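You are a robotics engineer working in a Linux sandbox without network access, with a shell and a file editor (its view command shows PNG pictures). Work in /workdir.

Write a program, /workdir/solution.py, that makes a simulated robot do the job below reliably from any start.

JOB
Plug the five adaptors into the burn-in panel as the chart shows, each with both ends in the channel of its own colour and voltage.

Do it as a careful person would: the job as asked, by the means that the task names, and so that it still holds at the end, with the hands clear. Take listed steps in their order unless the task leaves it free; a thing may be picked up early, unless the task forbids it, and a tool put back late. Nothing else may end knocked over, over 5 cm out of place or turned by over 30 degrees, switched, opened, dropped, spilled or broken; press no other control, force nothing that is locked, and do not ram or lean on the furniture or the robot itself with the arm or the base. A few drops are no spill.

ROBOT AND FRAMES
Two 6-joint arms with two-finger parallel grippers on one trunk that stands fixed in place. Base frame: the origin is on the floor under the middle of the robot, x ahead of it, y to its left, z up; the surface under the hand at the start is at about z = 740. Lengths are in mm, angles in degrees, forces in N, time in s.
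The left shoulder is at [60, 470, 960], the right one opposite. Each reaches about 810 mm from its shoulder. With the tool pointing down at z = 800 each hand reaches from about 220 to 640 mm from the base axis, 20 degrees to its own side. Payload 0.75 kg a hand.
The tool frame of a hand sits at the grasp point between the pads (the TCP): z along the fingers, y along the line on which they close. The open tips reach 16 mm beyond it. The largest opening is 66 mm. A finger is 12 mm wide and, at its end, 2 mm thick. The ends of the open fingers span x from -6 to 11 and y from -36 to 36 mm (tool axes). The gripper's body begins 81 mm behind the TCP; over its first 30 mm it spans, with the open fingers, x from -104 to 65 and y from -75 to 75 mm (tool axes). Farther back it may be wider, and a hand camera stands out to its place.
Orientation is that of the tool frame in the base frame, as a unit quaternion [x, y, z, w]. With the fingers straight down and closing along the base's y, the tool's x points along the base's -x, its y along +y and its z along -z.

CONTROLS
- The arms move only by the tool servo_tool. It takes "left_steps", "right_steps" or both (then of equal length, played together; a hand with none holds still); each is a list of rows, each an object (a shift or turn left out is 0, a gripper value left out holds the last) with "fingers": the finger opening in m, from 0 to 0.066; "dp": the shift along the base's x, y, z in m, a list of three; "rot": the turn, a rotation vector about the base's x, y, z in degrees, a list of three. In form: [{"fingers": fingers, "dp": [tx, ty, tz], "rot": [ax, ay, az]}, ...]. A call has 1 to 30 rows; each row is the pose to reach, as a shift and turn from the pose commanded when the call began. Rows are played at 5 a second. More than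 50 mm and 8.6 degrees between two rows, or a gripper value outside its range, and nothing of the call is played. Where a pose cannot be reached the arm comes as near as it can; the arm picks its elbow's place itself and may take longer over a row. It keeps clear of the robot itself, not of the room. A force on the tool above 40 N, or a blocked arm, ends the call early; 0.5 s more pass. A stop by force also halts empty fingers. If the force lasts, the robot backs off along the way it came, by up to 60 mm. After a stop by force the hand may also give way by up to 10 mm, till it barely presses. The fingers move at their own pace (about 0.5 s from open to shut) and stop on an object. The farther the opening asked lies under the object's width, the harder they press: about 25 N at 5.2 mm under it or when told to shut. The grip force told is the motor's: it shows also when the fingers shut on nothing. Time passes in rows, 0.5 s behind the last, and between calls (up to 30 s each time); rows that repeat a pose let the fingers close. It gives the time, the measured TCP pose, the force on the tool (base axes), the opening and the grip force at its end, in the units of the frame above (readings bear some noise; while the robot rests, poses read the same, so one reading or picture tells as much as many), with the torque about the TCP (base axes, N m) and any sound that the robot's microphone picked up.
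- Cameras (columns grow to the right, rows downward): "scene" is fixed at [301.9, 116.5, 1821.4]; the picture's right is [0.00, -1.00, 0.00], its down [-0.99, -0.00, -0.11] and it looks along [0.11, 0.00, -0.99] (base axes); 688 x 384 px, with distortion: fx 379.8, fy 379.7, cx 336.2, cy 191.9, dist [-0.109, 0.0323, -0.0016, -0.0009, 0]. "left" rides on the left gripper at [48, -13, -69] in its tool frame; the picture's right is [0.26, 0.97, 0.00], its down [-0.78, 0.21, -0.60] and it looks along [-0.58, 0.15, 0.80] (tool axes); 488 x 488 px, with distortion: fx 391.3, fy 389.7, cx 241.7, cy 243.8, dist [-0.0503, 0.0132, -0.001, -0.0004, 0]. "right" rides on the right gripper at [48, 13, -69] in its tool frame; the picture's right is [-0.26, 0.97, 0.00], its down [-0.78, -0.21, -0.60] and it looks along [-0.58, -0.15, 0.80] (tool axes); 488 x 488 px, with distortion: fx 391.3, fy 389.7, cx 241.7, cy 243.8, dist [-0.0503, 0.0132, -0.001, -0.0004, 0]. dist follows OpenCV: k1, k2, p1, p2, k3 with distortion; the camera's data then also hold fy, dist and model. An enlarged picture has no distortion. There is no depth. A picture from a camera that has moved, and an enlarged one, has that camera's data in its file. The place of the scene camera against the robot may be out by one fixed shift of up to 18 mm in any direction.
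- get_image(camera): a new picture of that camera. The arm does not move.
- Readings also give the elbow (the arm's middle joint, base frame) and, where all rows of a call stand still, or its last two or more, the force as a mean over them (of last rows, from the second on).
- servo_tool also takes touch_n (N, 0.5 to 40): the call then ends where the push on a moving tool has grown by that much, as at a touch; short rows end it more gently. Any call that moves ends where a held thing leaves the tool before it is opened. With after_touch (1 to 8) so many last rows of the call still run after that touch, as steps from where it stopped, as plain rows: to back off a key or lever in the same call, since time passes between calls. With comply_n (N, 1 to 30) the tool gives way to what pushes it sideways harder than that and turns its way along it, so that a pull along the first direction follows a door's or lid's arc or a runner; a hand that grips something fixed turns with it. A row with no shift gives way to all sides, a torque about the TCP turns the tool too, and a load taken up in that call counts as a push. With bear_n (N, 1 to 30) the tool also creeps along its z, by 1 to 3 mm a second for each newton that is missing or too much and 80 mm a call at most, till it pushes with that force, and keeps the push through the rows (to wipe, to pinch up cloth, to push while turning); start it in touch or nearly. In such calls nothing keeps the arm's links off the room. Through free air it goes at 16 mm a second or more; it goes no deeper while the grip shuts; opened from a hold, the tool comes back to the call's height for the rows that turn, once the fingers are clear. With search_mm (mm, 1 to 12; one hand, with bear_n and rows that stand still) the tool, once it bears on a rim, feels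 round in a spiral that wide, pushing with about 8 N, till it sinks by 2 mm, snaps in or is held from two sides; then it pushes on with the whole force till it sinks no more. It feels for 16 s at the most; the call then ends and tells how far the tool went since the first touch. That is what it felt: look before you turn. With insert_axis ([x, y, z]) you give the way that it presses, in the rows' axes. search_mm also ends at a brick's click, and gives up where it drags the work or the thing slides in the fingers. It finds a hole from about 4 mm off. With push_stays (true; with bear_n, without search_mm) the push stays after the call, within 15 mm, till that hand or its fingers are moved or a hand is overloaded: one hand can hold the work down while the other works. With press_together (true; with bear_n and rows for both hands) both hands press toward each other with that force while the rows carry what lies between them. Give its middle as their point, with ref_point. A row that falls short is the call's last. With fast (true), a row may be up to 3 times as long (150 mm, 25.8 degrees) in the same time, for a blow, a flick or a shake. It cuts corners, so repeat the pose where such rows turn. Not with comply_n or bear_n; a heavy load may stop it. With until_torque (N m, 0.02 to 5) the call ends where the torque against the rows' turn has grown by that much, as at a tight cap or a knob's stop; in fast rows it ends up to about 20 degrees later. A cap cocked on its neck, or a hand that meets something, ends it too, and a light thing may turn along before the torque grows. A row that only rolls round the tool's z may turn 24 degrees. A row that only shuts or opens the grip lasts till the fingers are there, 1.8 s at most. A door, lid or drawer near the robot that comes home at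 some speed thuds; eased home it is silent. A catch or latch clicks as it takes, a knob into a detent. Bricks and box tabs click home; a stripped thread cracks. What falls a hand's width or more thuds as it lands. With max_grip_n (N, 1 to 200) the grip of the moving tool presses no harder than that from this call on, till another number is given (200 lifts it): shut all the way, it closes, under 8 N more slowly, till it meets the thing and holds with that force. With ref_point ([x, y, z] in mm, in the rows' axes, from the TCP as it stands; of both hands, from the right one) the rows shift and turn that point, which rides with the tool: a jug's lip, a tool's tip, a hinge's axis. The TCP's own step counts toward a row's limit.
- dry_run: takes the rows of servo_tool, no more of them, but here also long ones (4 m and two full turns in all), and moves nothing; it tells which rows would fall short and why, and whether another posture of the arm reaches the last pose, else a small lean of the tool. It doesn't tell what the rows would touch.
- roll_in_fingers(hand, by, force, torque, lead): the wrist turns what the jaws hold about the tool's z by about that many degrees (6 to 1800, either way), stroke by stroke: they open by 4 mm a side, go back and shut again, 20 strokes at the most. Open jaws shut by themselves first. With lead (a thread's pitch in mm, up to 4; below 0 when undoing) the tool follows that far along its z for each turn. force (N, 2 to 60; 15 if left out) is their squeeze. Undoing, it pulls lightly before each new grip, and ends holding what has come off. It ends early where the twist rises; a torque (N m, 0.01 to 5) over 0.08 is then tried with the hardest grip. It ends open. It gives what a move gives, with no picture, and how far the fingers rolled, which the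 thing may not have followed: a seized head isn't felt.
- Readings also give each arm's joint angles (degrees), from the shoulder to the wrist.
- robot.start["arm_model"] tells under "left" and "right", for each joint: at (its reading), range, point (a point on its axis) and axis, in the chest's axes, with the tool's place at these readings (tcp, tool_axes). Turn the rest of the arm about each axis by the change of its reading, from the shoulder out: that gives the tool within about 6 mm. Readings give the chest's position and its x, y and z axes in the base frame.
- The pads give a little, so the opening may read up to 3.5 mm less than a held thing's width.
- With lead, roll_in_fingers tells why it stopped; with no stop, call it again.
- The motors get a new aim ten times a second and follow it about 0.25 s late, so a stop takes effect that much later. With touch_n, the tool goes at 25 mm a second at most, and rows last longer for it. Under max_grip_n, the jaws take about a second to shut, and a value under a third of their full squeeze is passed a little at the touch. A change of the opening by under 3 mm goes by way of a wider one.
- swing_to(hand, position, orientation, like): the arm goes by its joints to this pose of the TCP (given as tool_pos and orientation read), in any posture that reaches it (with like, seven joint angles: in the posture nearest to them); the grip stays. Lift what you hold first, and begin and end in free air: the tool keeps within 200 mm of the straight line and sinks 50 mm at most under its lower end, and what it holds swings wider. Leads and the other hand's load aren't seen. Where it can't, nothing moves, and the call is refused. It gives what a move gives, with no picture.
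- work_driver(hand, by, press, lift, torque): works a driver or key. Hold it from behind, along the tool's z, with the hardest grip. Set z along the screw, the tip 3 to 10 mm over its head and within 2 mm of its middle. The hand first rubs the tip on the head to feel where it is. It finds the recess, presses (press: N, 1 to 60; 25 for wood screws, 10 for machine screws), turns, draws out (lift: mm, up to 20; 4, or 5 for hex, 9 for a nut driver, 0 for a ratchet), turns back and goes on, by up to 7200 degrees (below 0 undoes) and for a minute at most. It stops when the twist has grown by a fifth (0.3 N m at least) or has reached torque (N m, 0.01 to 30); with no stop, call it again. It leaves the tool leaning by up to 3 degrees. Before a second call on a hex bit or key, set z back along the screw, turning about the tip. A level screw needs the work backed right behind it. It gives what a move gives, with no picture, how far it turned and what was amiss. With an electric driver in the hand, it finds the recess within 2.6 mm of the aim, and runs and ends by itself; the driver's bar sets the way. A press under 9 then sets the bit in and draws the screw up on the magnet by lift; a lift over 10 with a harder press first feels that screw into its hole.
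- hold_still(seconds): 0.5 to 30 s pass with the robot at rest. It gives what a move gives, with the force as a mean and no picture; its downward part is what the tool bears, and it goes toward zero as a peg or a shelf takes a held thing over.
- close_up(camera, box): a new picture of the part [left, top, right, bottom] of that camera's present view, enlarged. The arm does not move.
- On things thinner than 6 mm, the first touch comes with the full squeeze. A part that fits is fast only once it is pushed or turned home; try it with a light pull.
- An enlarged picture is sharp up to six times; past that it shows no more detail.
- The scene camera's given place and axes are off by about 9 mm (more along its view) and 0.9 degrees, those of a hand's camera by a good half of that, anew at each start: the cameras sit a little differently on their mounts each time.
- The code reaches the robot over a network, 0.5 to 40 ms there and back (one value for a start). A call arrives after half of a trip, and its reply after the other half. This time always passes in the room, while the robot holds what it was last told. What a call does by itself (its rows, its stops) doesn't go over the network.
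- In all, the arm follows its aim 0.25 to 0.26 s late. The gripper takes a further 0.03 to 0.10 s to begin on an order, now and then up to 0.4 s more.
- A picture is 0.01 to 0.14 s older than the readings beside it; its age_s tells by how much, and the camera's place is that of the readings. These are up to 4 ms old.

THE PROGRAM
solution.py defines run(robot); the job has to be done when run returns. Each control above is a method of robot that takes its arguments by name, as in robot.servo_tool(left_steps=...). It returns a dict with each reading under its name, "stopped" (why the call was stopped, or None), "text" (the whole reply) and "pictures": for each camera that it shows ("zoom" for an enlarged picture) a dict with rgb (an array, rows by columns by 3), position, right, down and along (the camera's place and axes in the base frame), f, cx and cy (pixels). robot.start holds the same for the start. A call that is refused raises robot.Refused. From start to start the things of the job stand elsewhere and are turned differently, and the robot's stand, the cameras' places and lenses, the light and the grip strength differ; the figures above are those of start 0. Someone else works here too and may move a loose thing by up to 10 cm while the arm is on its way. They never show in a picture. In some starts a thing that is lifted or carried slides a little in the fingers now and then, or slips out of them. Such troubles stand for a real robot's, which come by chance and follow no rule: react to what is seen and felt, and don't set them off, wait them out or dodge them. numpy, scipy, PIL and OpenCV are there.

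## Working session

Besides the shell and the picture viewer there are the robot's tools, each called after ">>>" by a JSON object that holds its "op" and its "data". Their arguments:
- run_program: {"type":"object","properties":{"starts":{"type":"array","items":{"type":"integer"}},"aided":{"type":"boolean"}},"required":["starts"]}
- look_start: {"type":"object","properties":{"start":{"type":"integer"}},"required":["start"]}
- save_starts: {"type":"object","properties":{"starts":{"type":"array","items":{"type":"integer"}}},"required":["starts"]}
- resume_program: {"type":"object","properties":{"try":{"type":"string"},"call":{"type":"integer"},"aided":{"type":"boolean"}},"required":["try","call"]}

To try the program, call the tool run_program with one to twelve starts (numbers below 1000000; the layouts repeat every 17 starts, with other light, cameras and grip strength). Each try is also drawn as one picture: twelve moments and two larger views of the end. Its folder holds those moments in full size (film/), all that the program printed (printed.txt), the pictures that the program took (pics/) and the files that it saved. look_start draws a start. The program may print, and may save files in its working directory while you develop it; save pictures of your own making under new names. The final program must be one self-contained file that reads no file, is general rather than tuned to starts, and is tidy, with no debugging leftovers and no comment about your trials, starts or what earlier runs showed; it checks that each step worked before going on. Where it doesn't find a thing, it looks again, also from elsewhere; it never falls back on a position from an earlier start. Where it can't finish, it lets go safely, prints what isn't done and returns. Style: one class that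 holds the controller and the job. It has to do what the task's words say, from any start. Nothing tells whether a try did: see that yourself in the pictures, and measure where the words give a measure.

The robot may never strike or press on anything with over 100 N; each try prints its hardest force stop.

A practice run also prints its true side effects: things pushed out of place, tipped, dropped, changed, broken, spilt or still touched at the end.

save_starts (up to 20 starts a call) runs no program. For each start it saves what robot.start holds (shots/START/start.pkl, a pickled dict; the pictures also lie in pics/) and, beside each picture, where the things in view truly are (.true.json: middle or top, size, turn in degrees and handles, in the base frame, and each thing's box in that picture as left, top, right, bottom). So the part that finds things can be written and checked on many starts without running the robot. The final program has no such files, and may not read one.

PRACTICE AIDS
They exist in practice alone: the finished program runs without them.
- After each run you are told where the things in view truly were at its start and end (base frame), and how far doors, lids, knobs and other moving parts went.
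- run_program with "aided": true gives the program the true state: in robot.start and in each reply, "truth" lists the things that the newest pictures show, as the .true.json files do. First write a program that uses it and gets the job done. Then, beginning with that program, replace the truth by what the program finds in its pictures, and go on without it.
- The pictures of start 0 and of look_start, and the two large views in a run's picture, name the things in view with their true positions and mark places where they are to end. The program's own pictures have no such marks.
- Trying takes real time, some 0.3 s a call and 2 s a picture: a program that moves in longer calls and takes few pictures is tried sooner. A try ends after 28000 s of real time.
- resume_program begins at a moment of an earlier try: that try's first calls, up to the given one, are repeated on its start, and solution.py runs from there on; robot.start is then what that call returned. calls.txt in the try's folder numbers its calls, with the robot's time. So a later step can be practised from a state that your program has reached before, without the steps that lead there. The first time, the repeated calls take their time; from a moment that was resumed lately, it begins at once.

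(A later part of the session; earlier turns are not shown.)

```bash
cd /workdir/dev; wc -l core.py job.py debug.py; cat core.py
```

```text
  609 core.py
  625 job.py
   57 debug.py
 1291 total
"""Plugs the five adaptors into the burn-in panel, each with both ends in its own channel.

All places are in the panel's frame (mm): the origin lies on the table under the middle of its
face, x points into it, y to the left, z up.  The hand cameras measure where they are from the
print on that face, and where the fingers and plugs are from their outlines.
"""
from collections import namedtuple
from itertools import product
from types import SimpleNamespace

import cv2
import numpy as np
from numpy.linalg import inv, norm
from scipy.ndimage import gaussian_filter1d
from scipy.spatial.transform import Rotation

HANDS = ("left", "right")
COLOURS = ("white", "blue", "black", "yellow", "red")      # 5, 9, 12, 15 and 24 V, from the left
CHANNEL_PITCH, SOCKET_HEIGHT, PANEL_HEIGHT, PANEL_HALF_WIDTH = 124.0, 54.6, 133.0, 312.0
BOLD, FAINT, THIN = range(3)                               # the print has bold edges, faint edges and thin lines

# A plug's frame lies in the middle of its body's front face, with x along the pins.
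Shape = namedtuple("Shape", "length half_width half_height chamfer pins socket grip_back grip_down")
SHAPES = {"mains": Shape(42.0, 16.0, 12.0, 1.5, 16.0, 30.0, 22.0, 4.0),
          "load": Shape(28.0, 6.4, 6.4, 1.0, 10.0, -30.0, 14.0, 2.5)}

# A hand's frame has the tool's axes and lies between the finger tips.
TIPS = np.array([2.3, 0.0, 17.5])
JOINTS = [0, 1, 3, 4, 5, 6]
STICK_BAND = np.radians([0.33, 0.0, 0.2, 0.1, 0.08, 0.08])         # how far a sliding joint trails its aim,
LOAD_BAND = np.radians([0.0, 0.15, 0.11, 0.1, 0.1, 0.0]) / 100     # and farther for each mm of gravity's lever
STIFFNESS = np.array([172e3, 172e3, 166e3, 57e3, 57e3, 57e3])      # N mm per radian
OPEN, FINGER_PLAY = 66.0, 8.0
CRUISE = 92.0                                                      # finger tips above all plugs and leads
SURVEY = (230, 80, -70, -180, -310)                                # the y of views that show the whole bench
TRIES = 14                                                         # at each plug
MAP_X, MAP_Y = np.arange(-340, 0, 2.0), np.arange(-480, 480, 2.0)


# ---------------------------------------------------------------- geometry

def frame(position=(0, 0, 0), rotation=np.eye(3)):
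    pose = np.eye(4)
    pose[:3, :3], pose[:3, 3] = rotation, position
    return pose


def turn(degrees):
    return cv2.Rodrigues(np.radians(np.array(degrees, float)))[0]


def turn_of(rotation):
    return Rotation.from_matrix(rotation[:3, :3]).as_rotvec(degrees=True)


def twist(x):
    return frame(x[:3], turn(x[3:6]))


def carry(pose, points):
    return np.asarray(points, float) @ pose[:3, :3].T + pose[:3, 3]


def ramp(x, zero, one):
    return np.clip((x - zero) / (one - zero), 0, 1)


def attitude(yaw, tilt):
    """The tool pointing down, leant by tilt so that the fingers point ahead, and turned by yaw."""
    return turn((0, 0, yaw)) @ turn((0, -tilt, 0)) @ np.diag([-1.0, 1.0, -1.0])


def socket_pose(colour, kind):
    return frame((0, lane(colour) + SHAPES[kind].socket, SOCKET_HEIGHT))


def angles_of(pose):
    """Yaw, pitch and roll."""
    return np.degrees([np.arctan2(pose[1, 0], pose[0, 0]), -np.arcsin(pose[2, 0]), np.arctan2(pose[2, 1], pose[2, 2])])


def rolled(pose, degrees):
    return pose @ frame(rotation=turn((degrees, 0, 0)))


def middle_of(kind, pose):
    return carry(pose, (-SHAPES[kind].length / 2, 0, 0))


def lying(kind, x, y, yaw, pitch=0, roll=0, lift=0):
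    """The frame of a plug that lies on the table with the middle of its body at x, y."""
    pose = rolled(frame((x, y, 0), turn((0, 0, yaw)) @ turn((0, pitch, 0))), roll) @ frame((SHAPES[kind].length / 2, 0, 0))
    return frame((0, 0, lift - carry(pose, SOLIDS[kind])[:, 2].min())) @ pose


def righted(kind, pose):
    """The same plug with a roll from -45 to 135 degrees: an adaptor fits either way up, a barrel at any roll."""
    roll = angles_of(pose)[2]
    return rolled(pose, -roll if kind == "load" else -180 * ((roll + 45) // 180))


def on_its_side(pose):
    return angles_of(pose)[2] > 45


def holds_on(kind, place, tilt):
    """The ways to hold a plug that lies so, each with its cost, as the hand's frame in the plug's.
    Those near this tilt are best; the steep and the reversed ones are for a plug that lies awkwardly."""
    shape, across = SHAPES[kind], rolled(np.eye(4), -90 * on_its_side(place))
    ways = [(abs(other - tilt) / 12, 0, other) for other in range(12, 43, 3)] + [(4 - other / 8, 0, other) for other in (4, -4, -12)]
    ways += [(8 + abs(other - 15) / 12, 180, other) for other in (-5, 15, 30)]
    return [(cost, across @ frame((-shape.grip_back, 0, -shape.grip_down), attitude(yaw, other))) for cost, yaw, other in sorted(ways)]


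def width_in(kind, hold):
    """How wide a plug is between fingers that hold it so."""
    return 2 * (SHAPES[kind].half_width if abs(hold[1, 1]) > 0.7 else SHAPES[kind].half_height)


def off_the_table(pose, opening):
    """The hand's pose, raised as far as the open fingers need."""
    return frame((0, 0, max(0, 0.5 - carry(pose, np.vstack(finger_solids(opening)))[:, 2].min()))) @ pose


def lane(colour):
    """The y of the middle of a channel, along which its lead hangs once it is plugged in."""
    return (2 - COLOURS.index(colour)) * CHANNEL_PITCH


def box(xs, ys, zs):
    return np.array([[x, y, z] for x in xs for y in ys for z in zs], float)


def plug_solid(shape, radius=4.0):
    arc = np.radians(np.arange(0, 91, 18))
    rings = ((0, shape.chamfer), (-shape.chamfer, 0), (shape.chamfer - shape.length, 0), (-shape.length, shape.chamfer))
    return np.vstack([np.c_[0 * arc + x, sy * (shape.half_width - radius + (radius - inset) * np.cos(arc)),
                            sz * (shape.half_height - radius + (radius - inset) * np.sin(arc))]
                      for x, inset in rings for sy in (-1, 1) for sz in (-1, 1)])


def sleeve_solid(shape):
    """The black cone from which the lead comes, its wide end first."""
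    arc = np.arange(16) * np.pi / 8
    return np.vstack([np.c_[0 * arc - shape.length - back, radius * np.cos(arc), radius * np.sin(arc) - 0.35]
                      for back, radius in ((0, 3.85), (10, 2.6))])


def finger_solids(opening, length=35.0):
    return [np.array([[x, side * (opening / 2 + y), -d] for d in (0, length)
                      for y, flare in ((0.29 + 0.076 * d, 0.31), (2.07 + 0.38 * d, 0.22))
                      for x in (-5.05 - 0.31 * d, 5.05 + flare * d)]) for side in (-1, 1)]


def panel_print():
    """Points on the edges of the print: place, direction (the dark side to its left), and sort."""
    rows = []

    def line(start, end, count, sort=BOLD):
        start, way = np.array(start, float), np.subtract(end, start)
        rows.extend([*(start + way * (i + 0.5) / count), *(way / norm(way)), sort] for i in range(count))

    def rectangle(y0, y1, z0, z1, corner, across, upright, sort=BOLD):
        line((y0 + corner, z0), (y1 - corner, z0), across, sort)
        line((y1, z0 + corner), (y1, z1 - corner), upright, sort)
        line((y1 - corner, z1), (y0 + corner, z1), across, sort)
        line((y0, z1 - corner), (y0, z0 + corner), upright, sort)

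    for colour in COLOURS:
        _, y, z = socket_pose(colour, "mains")[:3, 3]
        rectangle(y - 19.15, y + 18.85, z - 16.9, z + 17.1, 3, 8, 8, THIN)                          # the mains plate
        rectangle(y - 5.0, y + 25.1, z + 34.1, z + 53.3, 1.5, 6, 4, THIN if colour == "white" else BOLD)    # the swatch
        for slot in (y - 6.35, y + 6.35):
            rectangle(slot - 1.6, slot + 1.6, z - 4, z + 4, 0.8, 1, 3)
        _, y, z = socket_pose(colour, "load")[:3, 3]
        rows.extend([y + 8.9 * np.cos(a), z + 0.3 + 8.9 * np.sin(a), -np.sin(a), np.cos(a), BOLD]
                    for a in np.arange(20) * np.pi / 10)
        y = lane(colour)
        rectangle(y + 59.1, y - 59.1, 14, 86, 0, 0, 10, FAINT)                                      # the channel's sides
        for right, left in ((40.3, 48.65), (28.5, 30.1), (19.8, 26.75), (-14.75, -13.0), (-40.4, -38.6)):
            rectangle(y + right, y + left, 21.5, 26, 0, 0, 2)                                       # MAINS, LOAD
        y -= 27.8 if colour in COLOURS[:2] else 36.1
        for start, end, count in (((3.05, 91), (8.55, 106), 4), ((-8.55, 106), (-3.05, 91), 4),     # the V
                                  ((4.3, 106), (2.15, 99), 2), ((-2.15, 99), (-4.3, 106), 2)):
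            line(np.add(start, (y, 0)), np.add(end, (y, 0)), count)
    line((-308, SOCKET_HEIGHT + 61.3), (308, SOCKET_HEIGHT + 61.3), 80)
    line((308, SOCKET_HEIGHT - 52.5), (-308, SOCKET_HEIGHT - 52.5), 60)
    rows = np.array(rows, float)
    return np.c_[0 * rows[:, 0], rows[:, :2]], np.c_[0 * rows[:, 0], rows[:, 2:4]], rows[:, 4]


SOLIDS = {kind: plug_solid(shape) for kind, shape in SHAPES.items()}
SLEEVES = {kind: sleeve_solid(shape) for kind, shape in SHAPES.items()}
PRINT_POINTS, PRINT_WAYS, PRINT_SORTS = panel_print()
GRIPPER_BODY = np.vstack([box(np.linspace(-102, -40, 8), (-22, 22), [-98]), box([-20], (-75, 75), [-80]), box([65], (-25, 25), [-90])])
PANEL_SOLID = box((0, 120), np.linspace(-1, 1, 65) * (PANEL_HALF_WIDTH + 4), (0, PANEL_HEIGHT))


def rows_along(path, pace):
    """Rows for servo_tool that go straight from pose to pose of the path, at about pace mm a row."""
    legs = [(start, end[:3, 3] - start[:3, 3], turn_of(end @ inv(start))) for start, end in zip(path, path[1:])]
    counts = np.array([max(norm(shift) / pace, norm(rotation) / 6, 0.1) for _, shift, rotation in legs])
    counts = np.ceil(counts * min(1, (30 - len(legs)) / counts.sum())).astype(int)
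    return [{"dp": ((start[:3, 3] + shift * i / count - path[0][:3, 3]) / 1000).tolist(),
             "rot": turn_of(turn(rotation * i / count) @ start[:3, :3] @ path[0][:3, :3].T).tolist()}
            for (start, shift, rotation), count in zip(legs, counts) for i in range(1, count + 1)]


def joint_step(jacobian, start, end):
    """The small turn of the joints that takes the tool from one pose to another, and how far that is."""
    weight = np.array([1, 1, 1, 200, 200, 200.0])
    way, jacobian = weight * np.r_[(end - start)[:3, 3], np.radians(turn_of(end @ inv(start)))], jacobian * weight[:, None]
    return np.linalg.solve(jacobian.T @ jacobian + 10 * np.eye(6), jacobian.T @ way), norm(way)


def adjust(residuals, x, sigma, scale, rounds=4):
    """Robust least squares, with a prior of spread sigma round zero; gives x, residuals, covariance."""
    x, sigma = np.array(x, float), np.array(sigma, float)
    for _ in range(rounds):
        r = residuals(x)
        jacobian = np.array([(residuals(x + 0.01 * e) - r) * 100 for e in np.eye(len(x))]).T
        weight = 1 / (1 + (r / scale) ** 2) ** 2 / scale ** 2
        hessian = jacobian.T @ (jacobian * weight[:, None]) + np.diag(sigma ** -2.0)
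        x = x - np.linalg.solve(hessian, jacobian.T @ (weight * r) + x / sigma ** 2)
    return x, residuals(x), inv(hessian)


# ---------------------------------------------------------------- pictures

def make_view(picture):
    """A picture without distortion, with its lens and the camera's pose as the arm reads it."""
    lens = np.array([[picture["f"], 0, picture["cx"]], [0, picture.get("fy", picture["f"]), picture["cy"]], [0, 0, 1.0]])
    rgb = np.asarray(picture["rgb"])
    if picture.get("dist") is not None:
        maps = cv2.initUndistortRectifyMap(lens, np.array(picture["dist"], float), None, lens, rgb.shape[1::-1], cv2.CV_32FC1)
        rgb = cv2.remap(rgb, *maps, cv2.INTER_CUBIC, borderMode=cv2.BORDER_REPLICATE)
    axes = Rotation.from_matrix(np.array([picture["right"], picture["down"], picture["along"]]).T).as_matrix()
    return SimpleNamespace(rgb=rgb.astype(np.float32), dim=rgb.min(2).astype(np.float32), lens=lens,
                           read=frame(picture["position"], axes), hidden=np.zeros(rgb.shape[:2], np.uint8))


def pixels(view, to_camera, points):
    seen = carry(to_camera, points)
    return seen[..., :2] / np.maximum(seen[..., 2:], 5.0) * np.diag(view.lens)[:2] + view.lens[:2, 2]


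def sample(image, uv):
    uv = uv.astype(np.float32)
    if uv.ndim == 2:
        return sample(image, uv[None])[0] if len(uv) else image[0, :0]
    return cv2.remap(image, uv[..., 0], uv[..., 1], cv2.INTER_LINEAR, borderMode=cv2.BORDER_REPLICATE)


def within(view, uv, margin=3):
    return ((uv > margin) & (uv < np.array(view.dim.shape[::-1]) - 1 - margin)).all(-1)


def cover(view, solids, grow):
    """The mask of what convex solids, each given with its pose in the camera, hide."""
    mask = np.zeros(view.dim.shape, np.uint8)
    for to_camera, corners in solids:
        corners = corners[carry(to_camera, corners)[:, 2] > 5]
        if len(corners):
            cv2.fillConvexPoly(mask, cv2.convexHull(np.clip(pixels(view, to_camera, corners), -9999, 9999).astype(np.int32)), 1)
    return cv2.dilate(mask, np.ones((2 * grow + 1,) * 2, np.uint8))


def profiles(image, uv, normals, reach):
    steps = np.arange(-reach, reach + 0.1, 0.5)
    rays = uv[:, None] + steps[None, :, None] * normals[:, None]
    return steps, sum(sample(image, rays + k * (normals[:, ::-1] * [1, -1])[:, None]) for k in (-1, 0, 1)) / 3


def peaks(steps, score):
    at, rows = np.clip(score.argmax(1), 1, len(steps) - 2), np.arange(len(score))
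    before, top, after = score[rows, at - 1], score[rows, at], score[rows, at + 1]
    shift = 0.25 * np.clip((before - after) / np.minimum(before - 2 * top + after, -1e-9), -1, 1)
    return steps[at] + shift, np.where((top >= before) & (top >= after), top, 0)


def panel_grey(view, camera):
    """The colour of the bare face of the panel in this picture, or None where too little shows."""
    points = np.vstack([carry(socket_pose(colour, "mains"), box([0], (-25, -30, -35, -40, -75, -80, -85), (-38, -10, 0, 16, 22)))
                        for colour in COLOURS])
    uv = pixels(view, inv(camera), points)
    colours = sample(view.rgb, uv)[within(view, uv) & (sample(view.hidden, uv) == 0)]
    if len(colours) < 6:
        return None
    return np.median(colours[colours.sum(1) > 0.7 * np.percentile(colours.sum(1), 80)], 0)


def balance(view, grey):
    view.colour = (cv2.GaussianBlur(view.rgb, (0, 0), 0.7) / grey).astype(np.float32)
    total = view.colour.sum(2) + 0.03
    view.redness = (view.colour[..., 0] - view.colour[..., 1]) / total
    view.blueness = (view.colour[..., 2] - view.colour[..., 1]) / total
    view.light = total / 3


def likeness(view, colour):
    """How far each pixel has this colour, from 0 to 1."""
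    a, b, light = view.redness, view.blueness, view.light
    if colour == "blue":
        return ramp(b, 0.04, 0.15) * ramp(a, 0.05, 0)
    if colour == "yellow":
        return ramp(b, -0.1, -0.2) * ramp(a, -0.06, 0.03)
    if colour == "red":
        return ramp(a, 0.1, 0.25) * ramp(b, -0.2, -0.13)
    if colour == "table":
        return ramp(a, -0.05, -0.1) * ramp(b, 0.06, 0.01) * ramp(b, -0.2, -0.14)
< truncated lines 316-346 >
...zeros(6), pivot=(0, 0, 100)):
    """Fits the camera's pose to the print.  Gives the pose, how many points agree, and their share."""
    def moved(x):
        return camera @ frame(pivot) @ twist(x) @ frame(np.negative(pivot))

    x = start
    for reach in reaches:
        points, normals, marks, shown = print_marks(view, inv(moved(x)), reach)
        if len(points) < 10:
            return SimpleNamespace(camera=camera, count=0, share=0.0, score=-np.inf)
        x, r, _ = adjust(lambda x: ((pixels(view, inv(moved(x)), points) - marks) * normals).sum(1),
                              x, sigma, max(0.6, reach / 4))
    count = int((abs(r) < 1).sum())
    return SimpleNamespace(camera=moved(x), count=count, share=count / shown, score=count - 2 * (shown - count))


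def match_panel(view, camera, shift, angle):
    """Like track_panel, for a pose that may be out by some shift (mm) and angle (degrees)."""
    sigma = [shift] * 3 + [angle] * 3
    best = track_panel(view, camera, sigma, (8, 6, 4, 3, 2))
    if best.share > 0.94:
        return best
    for aside in np.outer((1, -1, 2, -2), (0, 1, 0)) * min(shift, 4):
        fit = track_panel(view, frame(aside) @ camera, sigma, (8, 6, 4, 3, 2))
        best = fit if fit.score > best.score + 1 else best
    if best.share > 0.94:
        return best
    smooth = np.log(cv2.GaussianBlur(view.dim, (0, 0), 2.5) + 20)
    slope = np.dstack([cv2.Sobel(smooth, -1, 1, 0), cv2.Sobel(smooth, -1, 0, 1)]) * (view.hidden == 0)[..., None]
    span = min(60, 12 + 3 * shift + 8 * angle)
    shifts = box(*[np.arange(-span, span + 1, 2.5)] * 2, [0])[:, :2]
    for roll in (0, -1.2 * angle, 1.2 * angle):
        shown, uv, normals = print_edges(view, inv(camera @ twist([0, 0, 0, 0, 0, roll])))
        uv, normals = uv[PRINT_SORTS[shown] == BOLD], normals[PRINT_SORTS[shown] == BOLD]
        if len(uv) < 8:
            continue
        depth = np.median(carry(inv(camera), PRINT_POINTS[shown])[:, 2])
        score = np.clip((sample(slope, uv + shifts[:, None]) * normals).sum(2), -0.6, 0.6).sum(1)
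        start = np.r_[-shifts[score.argmax()] * depth / view.lens[0, 0], 0, 0, 0, roll]
        for reaches in ((8, 6, 4, 3, 2), (16, 12, 9, 6, 4, 3, 2)):
            fit = track_panel(view, camera, sigma, reaches, start)
            best = fit if fit.score > best.score + 1 else best
        if best.share > 0.94:
            break
    return best


def channel_template(step):
    y, z = np.meshgrid(np.arange(32, -86, -step), np.arange(74, -32, -step))
    shade = np.full(y.shape, 0.8, np.float32)
    shade[(abs(y) < 19) & (abs(z) < 17)] = 0.9
    shade[(abs(abs(y) - 6.35) < 1.6) & (abs(z) < 4)] = 0.1
    shade[(abs(y + 46) < 26) & (abs(z - 45) < 10)] = 0.6
    shade[(np.hypot(y + 60, z) < 8.9) | ((abs(y - 10) < 15) & (abs(z - 43.7) < 9.6)) | (z > 61.3)] = 0.2
    corners = np.array([[0, y[i, j], z[i, j]] for i, j in ((0, 0), (0, -1), (-1, -1), (-1, 0))])
    return cv2.GaussianBlur(shade, (0, 0), 1), corners


def swatches_agree(view, camera):
    """Whether the channels in view have the colours that the chart gives them."""
    grey = panel_grey(view, camera)
    if grey is None:
        return False
    balance(view, grey)
    verdicts = []
    for colour in COLOURS:
        uv = pixels(view, inv(camera) @ socket_pose(colour, "mains"), box([0], (0, 10, 20), (39, 44, 49)))
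        if within(view, uv).all() and not sample(view.hidden, uv).any():
            verdicts.append(np.median(sample(likeness(view, colour), uv)) > 0.5)
    return bool(verdicts) and all(verdicts)


def find_panel(view, step=1.5):
    """Finds the panel, upright somewhere ahead of the robot, with no earlier pose to go by."""
    template, corners = channel_template(step)
    rows, columns = template.shape
    y, z = np.meshgrid(np.arange(560, -560, -step), np.arange(140, -140, -step))
    matches = []
    for distance in range(470, 650, 25):
        for roll in (-4, 0, 4):
            plane = carry(frame((distance, 100, 805), turn((roll, 0, 0))), np.dstack([0 * y, y, z]))
            uv = pixels(view, inv(view.read), plane)
            score = cv2.matchTemplate(cv2.GaussianBlur(sample(view.dim, uv), (0, 0), 1), template, cv2.TM_CCOEFF_NORMED)
            whole = cv2.erode(within(view, uv, 0).astype(np.uint8), np.ones(template.shape), anchor=(0, 0))
            score *= whole[:score.shape[0], :score.shape[1]]
            i, j = np.unravel_index(score.argmax(), score.shape)
            matches.append((score[i, j], plane[i, j], uv[[i, i, i + rows - 1, i + rows - 1], [j, j + columns - 1, j + columns - 1, j]]))
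    best = None
    for _, place, uv in sorted(matches, key=lambda match: -match[0])[:3]:
        for colour in COLOURS:
            points = carry(socket_pose(colour, "mains"), corners)
            camera, middle = frame(points[0] - place) @ view.read, frame(points.mean(0))
            x, _, _ = adjust(lambda x: (pixels(view, inv(camera) @ middle @ twist(x) @ inv(middle), points) - uv).ravel(),
                             np.zeros(6), [30, 30, 30, 4, 4, 4], 4)
            fit = track_panel(view, middle @ inv(twist(x)) @ inv(middle) @ camera, [20, 20, 20, 4, 4, 4],
                              (8, 8, 6, 5, 4, 3, 2), pivot=(0, 0, 250))
            if fit.count > (best.count if best else 80) and swatches_agree(view, fit.camera):
                best = fit
    return best


# ---------------------------------------------------------------- solids in a picture

def outline(view, to_camera, corners, gap=5.0):
    """Points on a convex solid's outline, their outward normals, and the corners they lie between."""
    uv = pixels(view, to_camera, corners)
    first = cv2.convexHull(uv.astype(np.float32), returnPoints=False).ravel()
    second = np.roll(first, -1)
    sides = uv[second] - uv[first]
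    lengths = norm(sides, axis=1) + 1e-9
    normals = sides[:, ::-1] * [1, -1] / lengths[:, None]
    normals *= np.sign((normals * (uv[first] - uv[first].mean(0))).sum(1))[:, None]
    ends = np.r_[0, np.cumsum(lengths)]
    places = np.arange(gap / 2, min(ends[-1], 5000), gap)
    side = np.searchsorted(ends, places) - 1
    first, second, part = first[side], second[side], (places - ends[side]) / lengths[side]
    depth = np.maximum(carry(to_camera, corners)[:, 2], 5)
    part = (part * depth[first] / (part * depth[first] + (1 - part) * depth[second]))[:, None]
    return corners[first] * (1 - part) + corners[second] * part, normals[side], np.minimum(first, second)


def outline_marks(view, uv, normals, like, reach):
    """Where, along each normal, the solid's colour ends; and whether it does."""
    steps, share = profiles(like, uv, normals, reach + 4)
    slope = norm(gaussian_filter1d(profiles(view.colour, uv, normals, reach + 4)[1], 1.5, axis=1, order=1), axis=2)
    drop = np.clip(share[:, :-10] - share[:, 10:], 0, 1)
    score = np.sqrt(slope[:, 5:-5] / (slope.max(1, keepdims=True) + 1e-6) * drop) * (drop > 0.3)
    offset, strength = peaks(steps[5:-5], score * np.exp(-0.25 * (steps[5:-5] / reach) ** 2))
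    return uv + normals * offset[:, None], strength > 0.35


def fit_solids(view, placed, parts, sigma, reaches, hidden=None):
    """Fits the parameters x of placed(x), a pose in the camera, to the outlines of some solids.
    Each part is a solid, the likeness of its colour, and how many of its corners lie on sides that show."""
    x = np.zeros(len(sigma))
    for reach in reaches:
        columns, whole = [], 0
        for solid, like, corners_used in parts:
            points, normals, corner = outline(view, placed(x), solid)
            uv = pixels(view, placed(x), points)
            whole += (corner < corners_used).sum()
            shown = within(view, uv, 5) & (corner < corners_used)
            if hidden is not None:
                shown &= sample(hidden, uv) == 0
            if shown.any():
                columns.append((points[shown], normals[shown], *outline_marks(view, uv[shown], normals[shown], like, reach)))
        if sum(len(column[0]) for column in columns) < 6:
            return SimpleNamespace(x=x, count=0, share=0.0, shown=0.0)
        points, normals, marks, found = map(np.concatenate, zip(*columns))
        points, normals, marks = points[found], normals[found], marks[found]
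        x, r, _ = adjust(lambda x: ((pixels(view, placed(x), points) - marks) * normals).sum(1), x, sigma, max(0.8, reach / 3))
    count = int((abs(r) < 1.3).sum())
    return SimpleNamespace(x=x, count=count, share=count / len(found), shown=len(found) / whole, marks=marks)


def table_pixels(view, xs, ys, z):
    x, y = np.meshgrid(xs, ys, indexing="ij")
    points = np.dstack([x, y, 0 * x + z])
    uv = pixels(view, inv(view.camera), points)
    return uv, within(view, uv, 0) & (carry(inv(view.camera), points)[..., 2] > 20)


def plug_candidates(view, like, kind):
    """Places and turns at which the colour's patch has the plug's outline, best first."""
    shape, eye = SHAPES[kind], view.camera[:3, 3]
    height, free = shape.half_height, 1 - view.off_table.astype(np.float32)
    uv, shown = table_pixels(view, MAP_X, MAP_Y, height)
    patch = sample(like * free, uv) * shown
    blobs = cv2.GaussianBlur(patch, (0, 0), shape.half_width / 3.5) - 0.7 * cv2.GaussianBlur(patch, (0, 0), shape.half_width)
    tops = np.argwhere((blobs == cv2.dilate(blobs, np.ones((int(shape.half_width) | 1,) * 2))) & (blobs > 0.2))
    radius, play = int(0.8 * shape.length + 1.2 * height), 12
    grid = np.arange(-radius - play, radius + play + 1.0)
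    found = []
    for i, j in tops[np.argsort(-blobs[tuple(tops.T)])][:12]:
        middle = np.array([MAP_X[i], MAP_Y[j]])
        uv, shown = table_pixels(view, middle[0] + grid, middle[1] + grid, height)
        local = (sample(like, uv) - 0.5) * sample(free, uv) * shown
        best = (0,)
        for yaw in range(-90, 90, 10):
            corners = carry(lying(kind, *middle, yaw), SOLIDS[kind])
            shadow = (eye + (corners - eye) * (height - eye[2]) / (corners[:, 2:] - eye[2]))[:, :2] - middle + radius
            body = np.zeros((2 * radius + 1,) * 2, np.uint8)
            cv2.fillConvexPoly(body, cv2.convexHull(np.round(shadow[:, ::-1] * 8).astype(np.int32)), 1, shift=3)
            ring = cv2.dilate(body, np.ones((9, 9))) - body
            score = cv2.matchTemplate(local, (body / body.sum() - ring / max(ring.sum(), 1)).astype(np.float32), cv2.TM_CCORR)
            at = np.unravel_index(score.argmax(), score.shape)
            best = max(best, (score[at], *(middle + at - play), yaw))
        if best[0] > 0.5:
            found.append(best)
    return sorted(found, reverse=True)


def fit_plug(view, plug, posed, sigma, reaches, hidden):
    """Fits posed(x), a plug's pose, to its outline, which is sought within each reach (mm) in turn."""
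    colour, kind = plug
    to_camera = inv(view.camera)
    scale = view.lens[0, 0] / norm(middle_of(kind, to_camera @ posed(np.zeros(6))))
    parts = [(SOLIDS[kind], likeness(view, colour), np.inf)]
    parts += [(SLEEVES[kind], likeness(view, "black"), 16)] if colour != "black" else []
    fit = fit_solids(view, lambda x: to_camera @ posed(x), parts, sigma, [2 + reach * scale for reach in reaches], hidden)
    fit.pose = posed(fit.x)
    return fit


def fit_near(view, plug, poses, sigma, reaches, hidden):
    """The best fit of a plug that is shifted and turned, within sigma, from one of these poses."""
    middle = frame((-SHAPES[plug[1]].length / 2, 0, 0))
    if plug[1] == "load":
        poses, sigma = [rolled(pose, roll) for pose in poses for roll in (0, 45)], [*sigma[:3], 12, *sigma[4:]]
    fit = max((fit_plug(view, plug, lambda x: pose @ middle @ twist(x) @ inv(middle), sigma, reaches, hidden) for pose in poses),
              key=lambda fit: fit.count)
    fit.pose = righted(plug[1], fit.pose)
    return fit


def fit_lying(view, plug, pose):
    """Fits a plug on the table near this pose.  Its lead may have rolled it, or lie under it."""
    kind, eye = plug[1], view.camera[:3, 3]
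    middle, (yaw, _, first) = middle_of(kind, pose), angles_of(pose)
    lift = 0.3 if view.anchored else 3
    guesses = [(0, [5, 5, 10, 0.1, 12 if kind == "load" else 0.1, lift])]
    guesses += [(roll, [5, 5, 10, 4, 10, lift + 0.7]) for roll in ((45, 0) if kind == "load" else (first, 90, 20, -20, 50, -50))]
    best = None
    for roll, sigma in guesses:
        x, y, _ = eye + (middle - eye) * (middle_of(kind, lying(kind, 0, 0, 0, 0, roll))[2] - eye[2]) / (middle[2] - eye[2])
        fit = fit_plug(view, plug, lambda change: lying(kind, *(change + (x, y, yaw, 0, roll, 0))), sigma, (4, 2, 1, 0), view.off_table)
        best = fit if best is None or fit.share > max(0.55, best.share + 0.08) else best
        if best.share > 0.78:
            break
    best.pose = righted(kind, best.pose)
    return best


def filled(view, plug, pose):
    """How much of the plug's outline at this pose has its colour."""
    inside = cover(view, [(inv(view.camera) @ pose, SOLIDS[plug[1]])], 0) > view.off_table
    return likeness(view, plug[0])[inside].sum() / max(inside.sum(), 1)


def lead_cue(view, plug, pose):
    """How much the picture shows of a black sleeve and a lead behind the plug: 0 to 1, or None."""
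    colour, kind = plug
    shape, to_camera = SHAPES[kind], inv(view.camera) @ rolled(pose, -angles_of(pose)[2])
    hidden = view.off_table | cover(view, [(inv(view.camera) @ pose, SOLIDS[kind])], 1)
    fan = box([-1], np.linspace(-0.45, 0.45, 19), np.linspace(-0.3, 0, 3) * (kind == "mains"))
    shares = []
    for shade, distances, spread in (("black", (3, 5, 7), 0.3), (colour, (20, 24, 28, 32), 1)):
        uv = pixels(view, to_camera, np.array(distances)[:, None, None] * fan * [1, spread, spread] - [shape.length, 0, 0])
        shown = (within(view, uv) & (sample(hidden, uv) == 0)).mean(1) > 0.7
        shares.extend(sample(likeness(view, shade), uv).max(1)[shown])
    return np.mean(shares) if len(shares) > 1 else None


def find_lying(view, plug, expected=None):
    """The best match for a plug that lies on the table, or None.  Less will do at an expected place."""
    colour, kind = plug
    best = None
    for score, x, y, yaw in plug_candidates(view, likeness(view, colour), kind)[:3]:
        fit = fit_lying(view, plug, lying(kind, x, y, yaw))
        ways = (fit.pose, fit.pose @ frame((-SHAPES[kind].length, 0, 0), turn((0, 0, 180))))
        cues = [0.5 if cue is None else cue for cue in (lead_cue(view, plug, way) for way in ways)]
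        way = np.argmax([cue + 0.3 * pose[0, 0] for cue, pose in zip(cues, ways)])
        fit.pose, fit.score = righted(kind, ways[way]), score + fit.share * fit.shown + 0.5 * cues[way]
        fit.parts = score, fit.share, fit.shown, cues[way], cues[1 - way]
        if expected is not None and norm((fit.pose - expected)[:2, 3]) < 15:
            fit.score += 0.45
        if fit.score > (best.score if best else 1.76):
            best = fit
    return best
```

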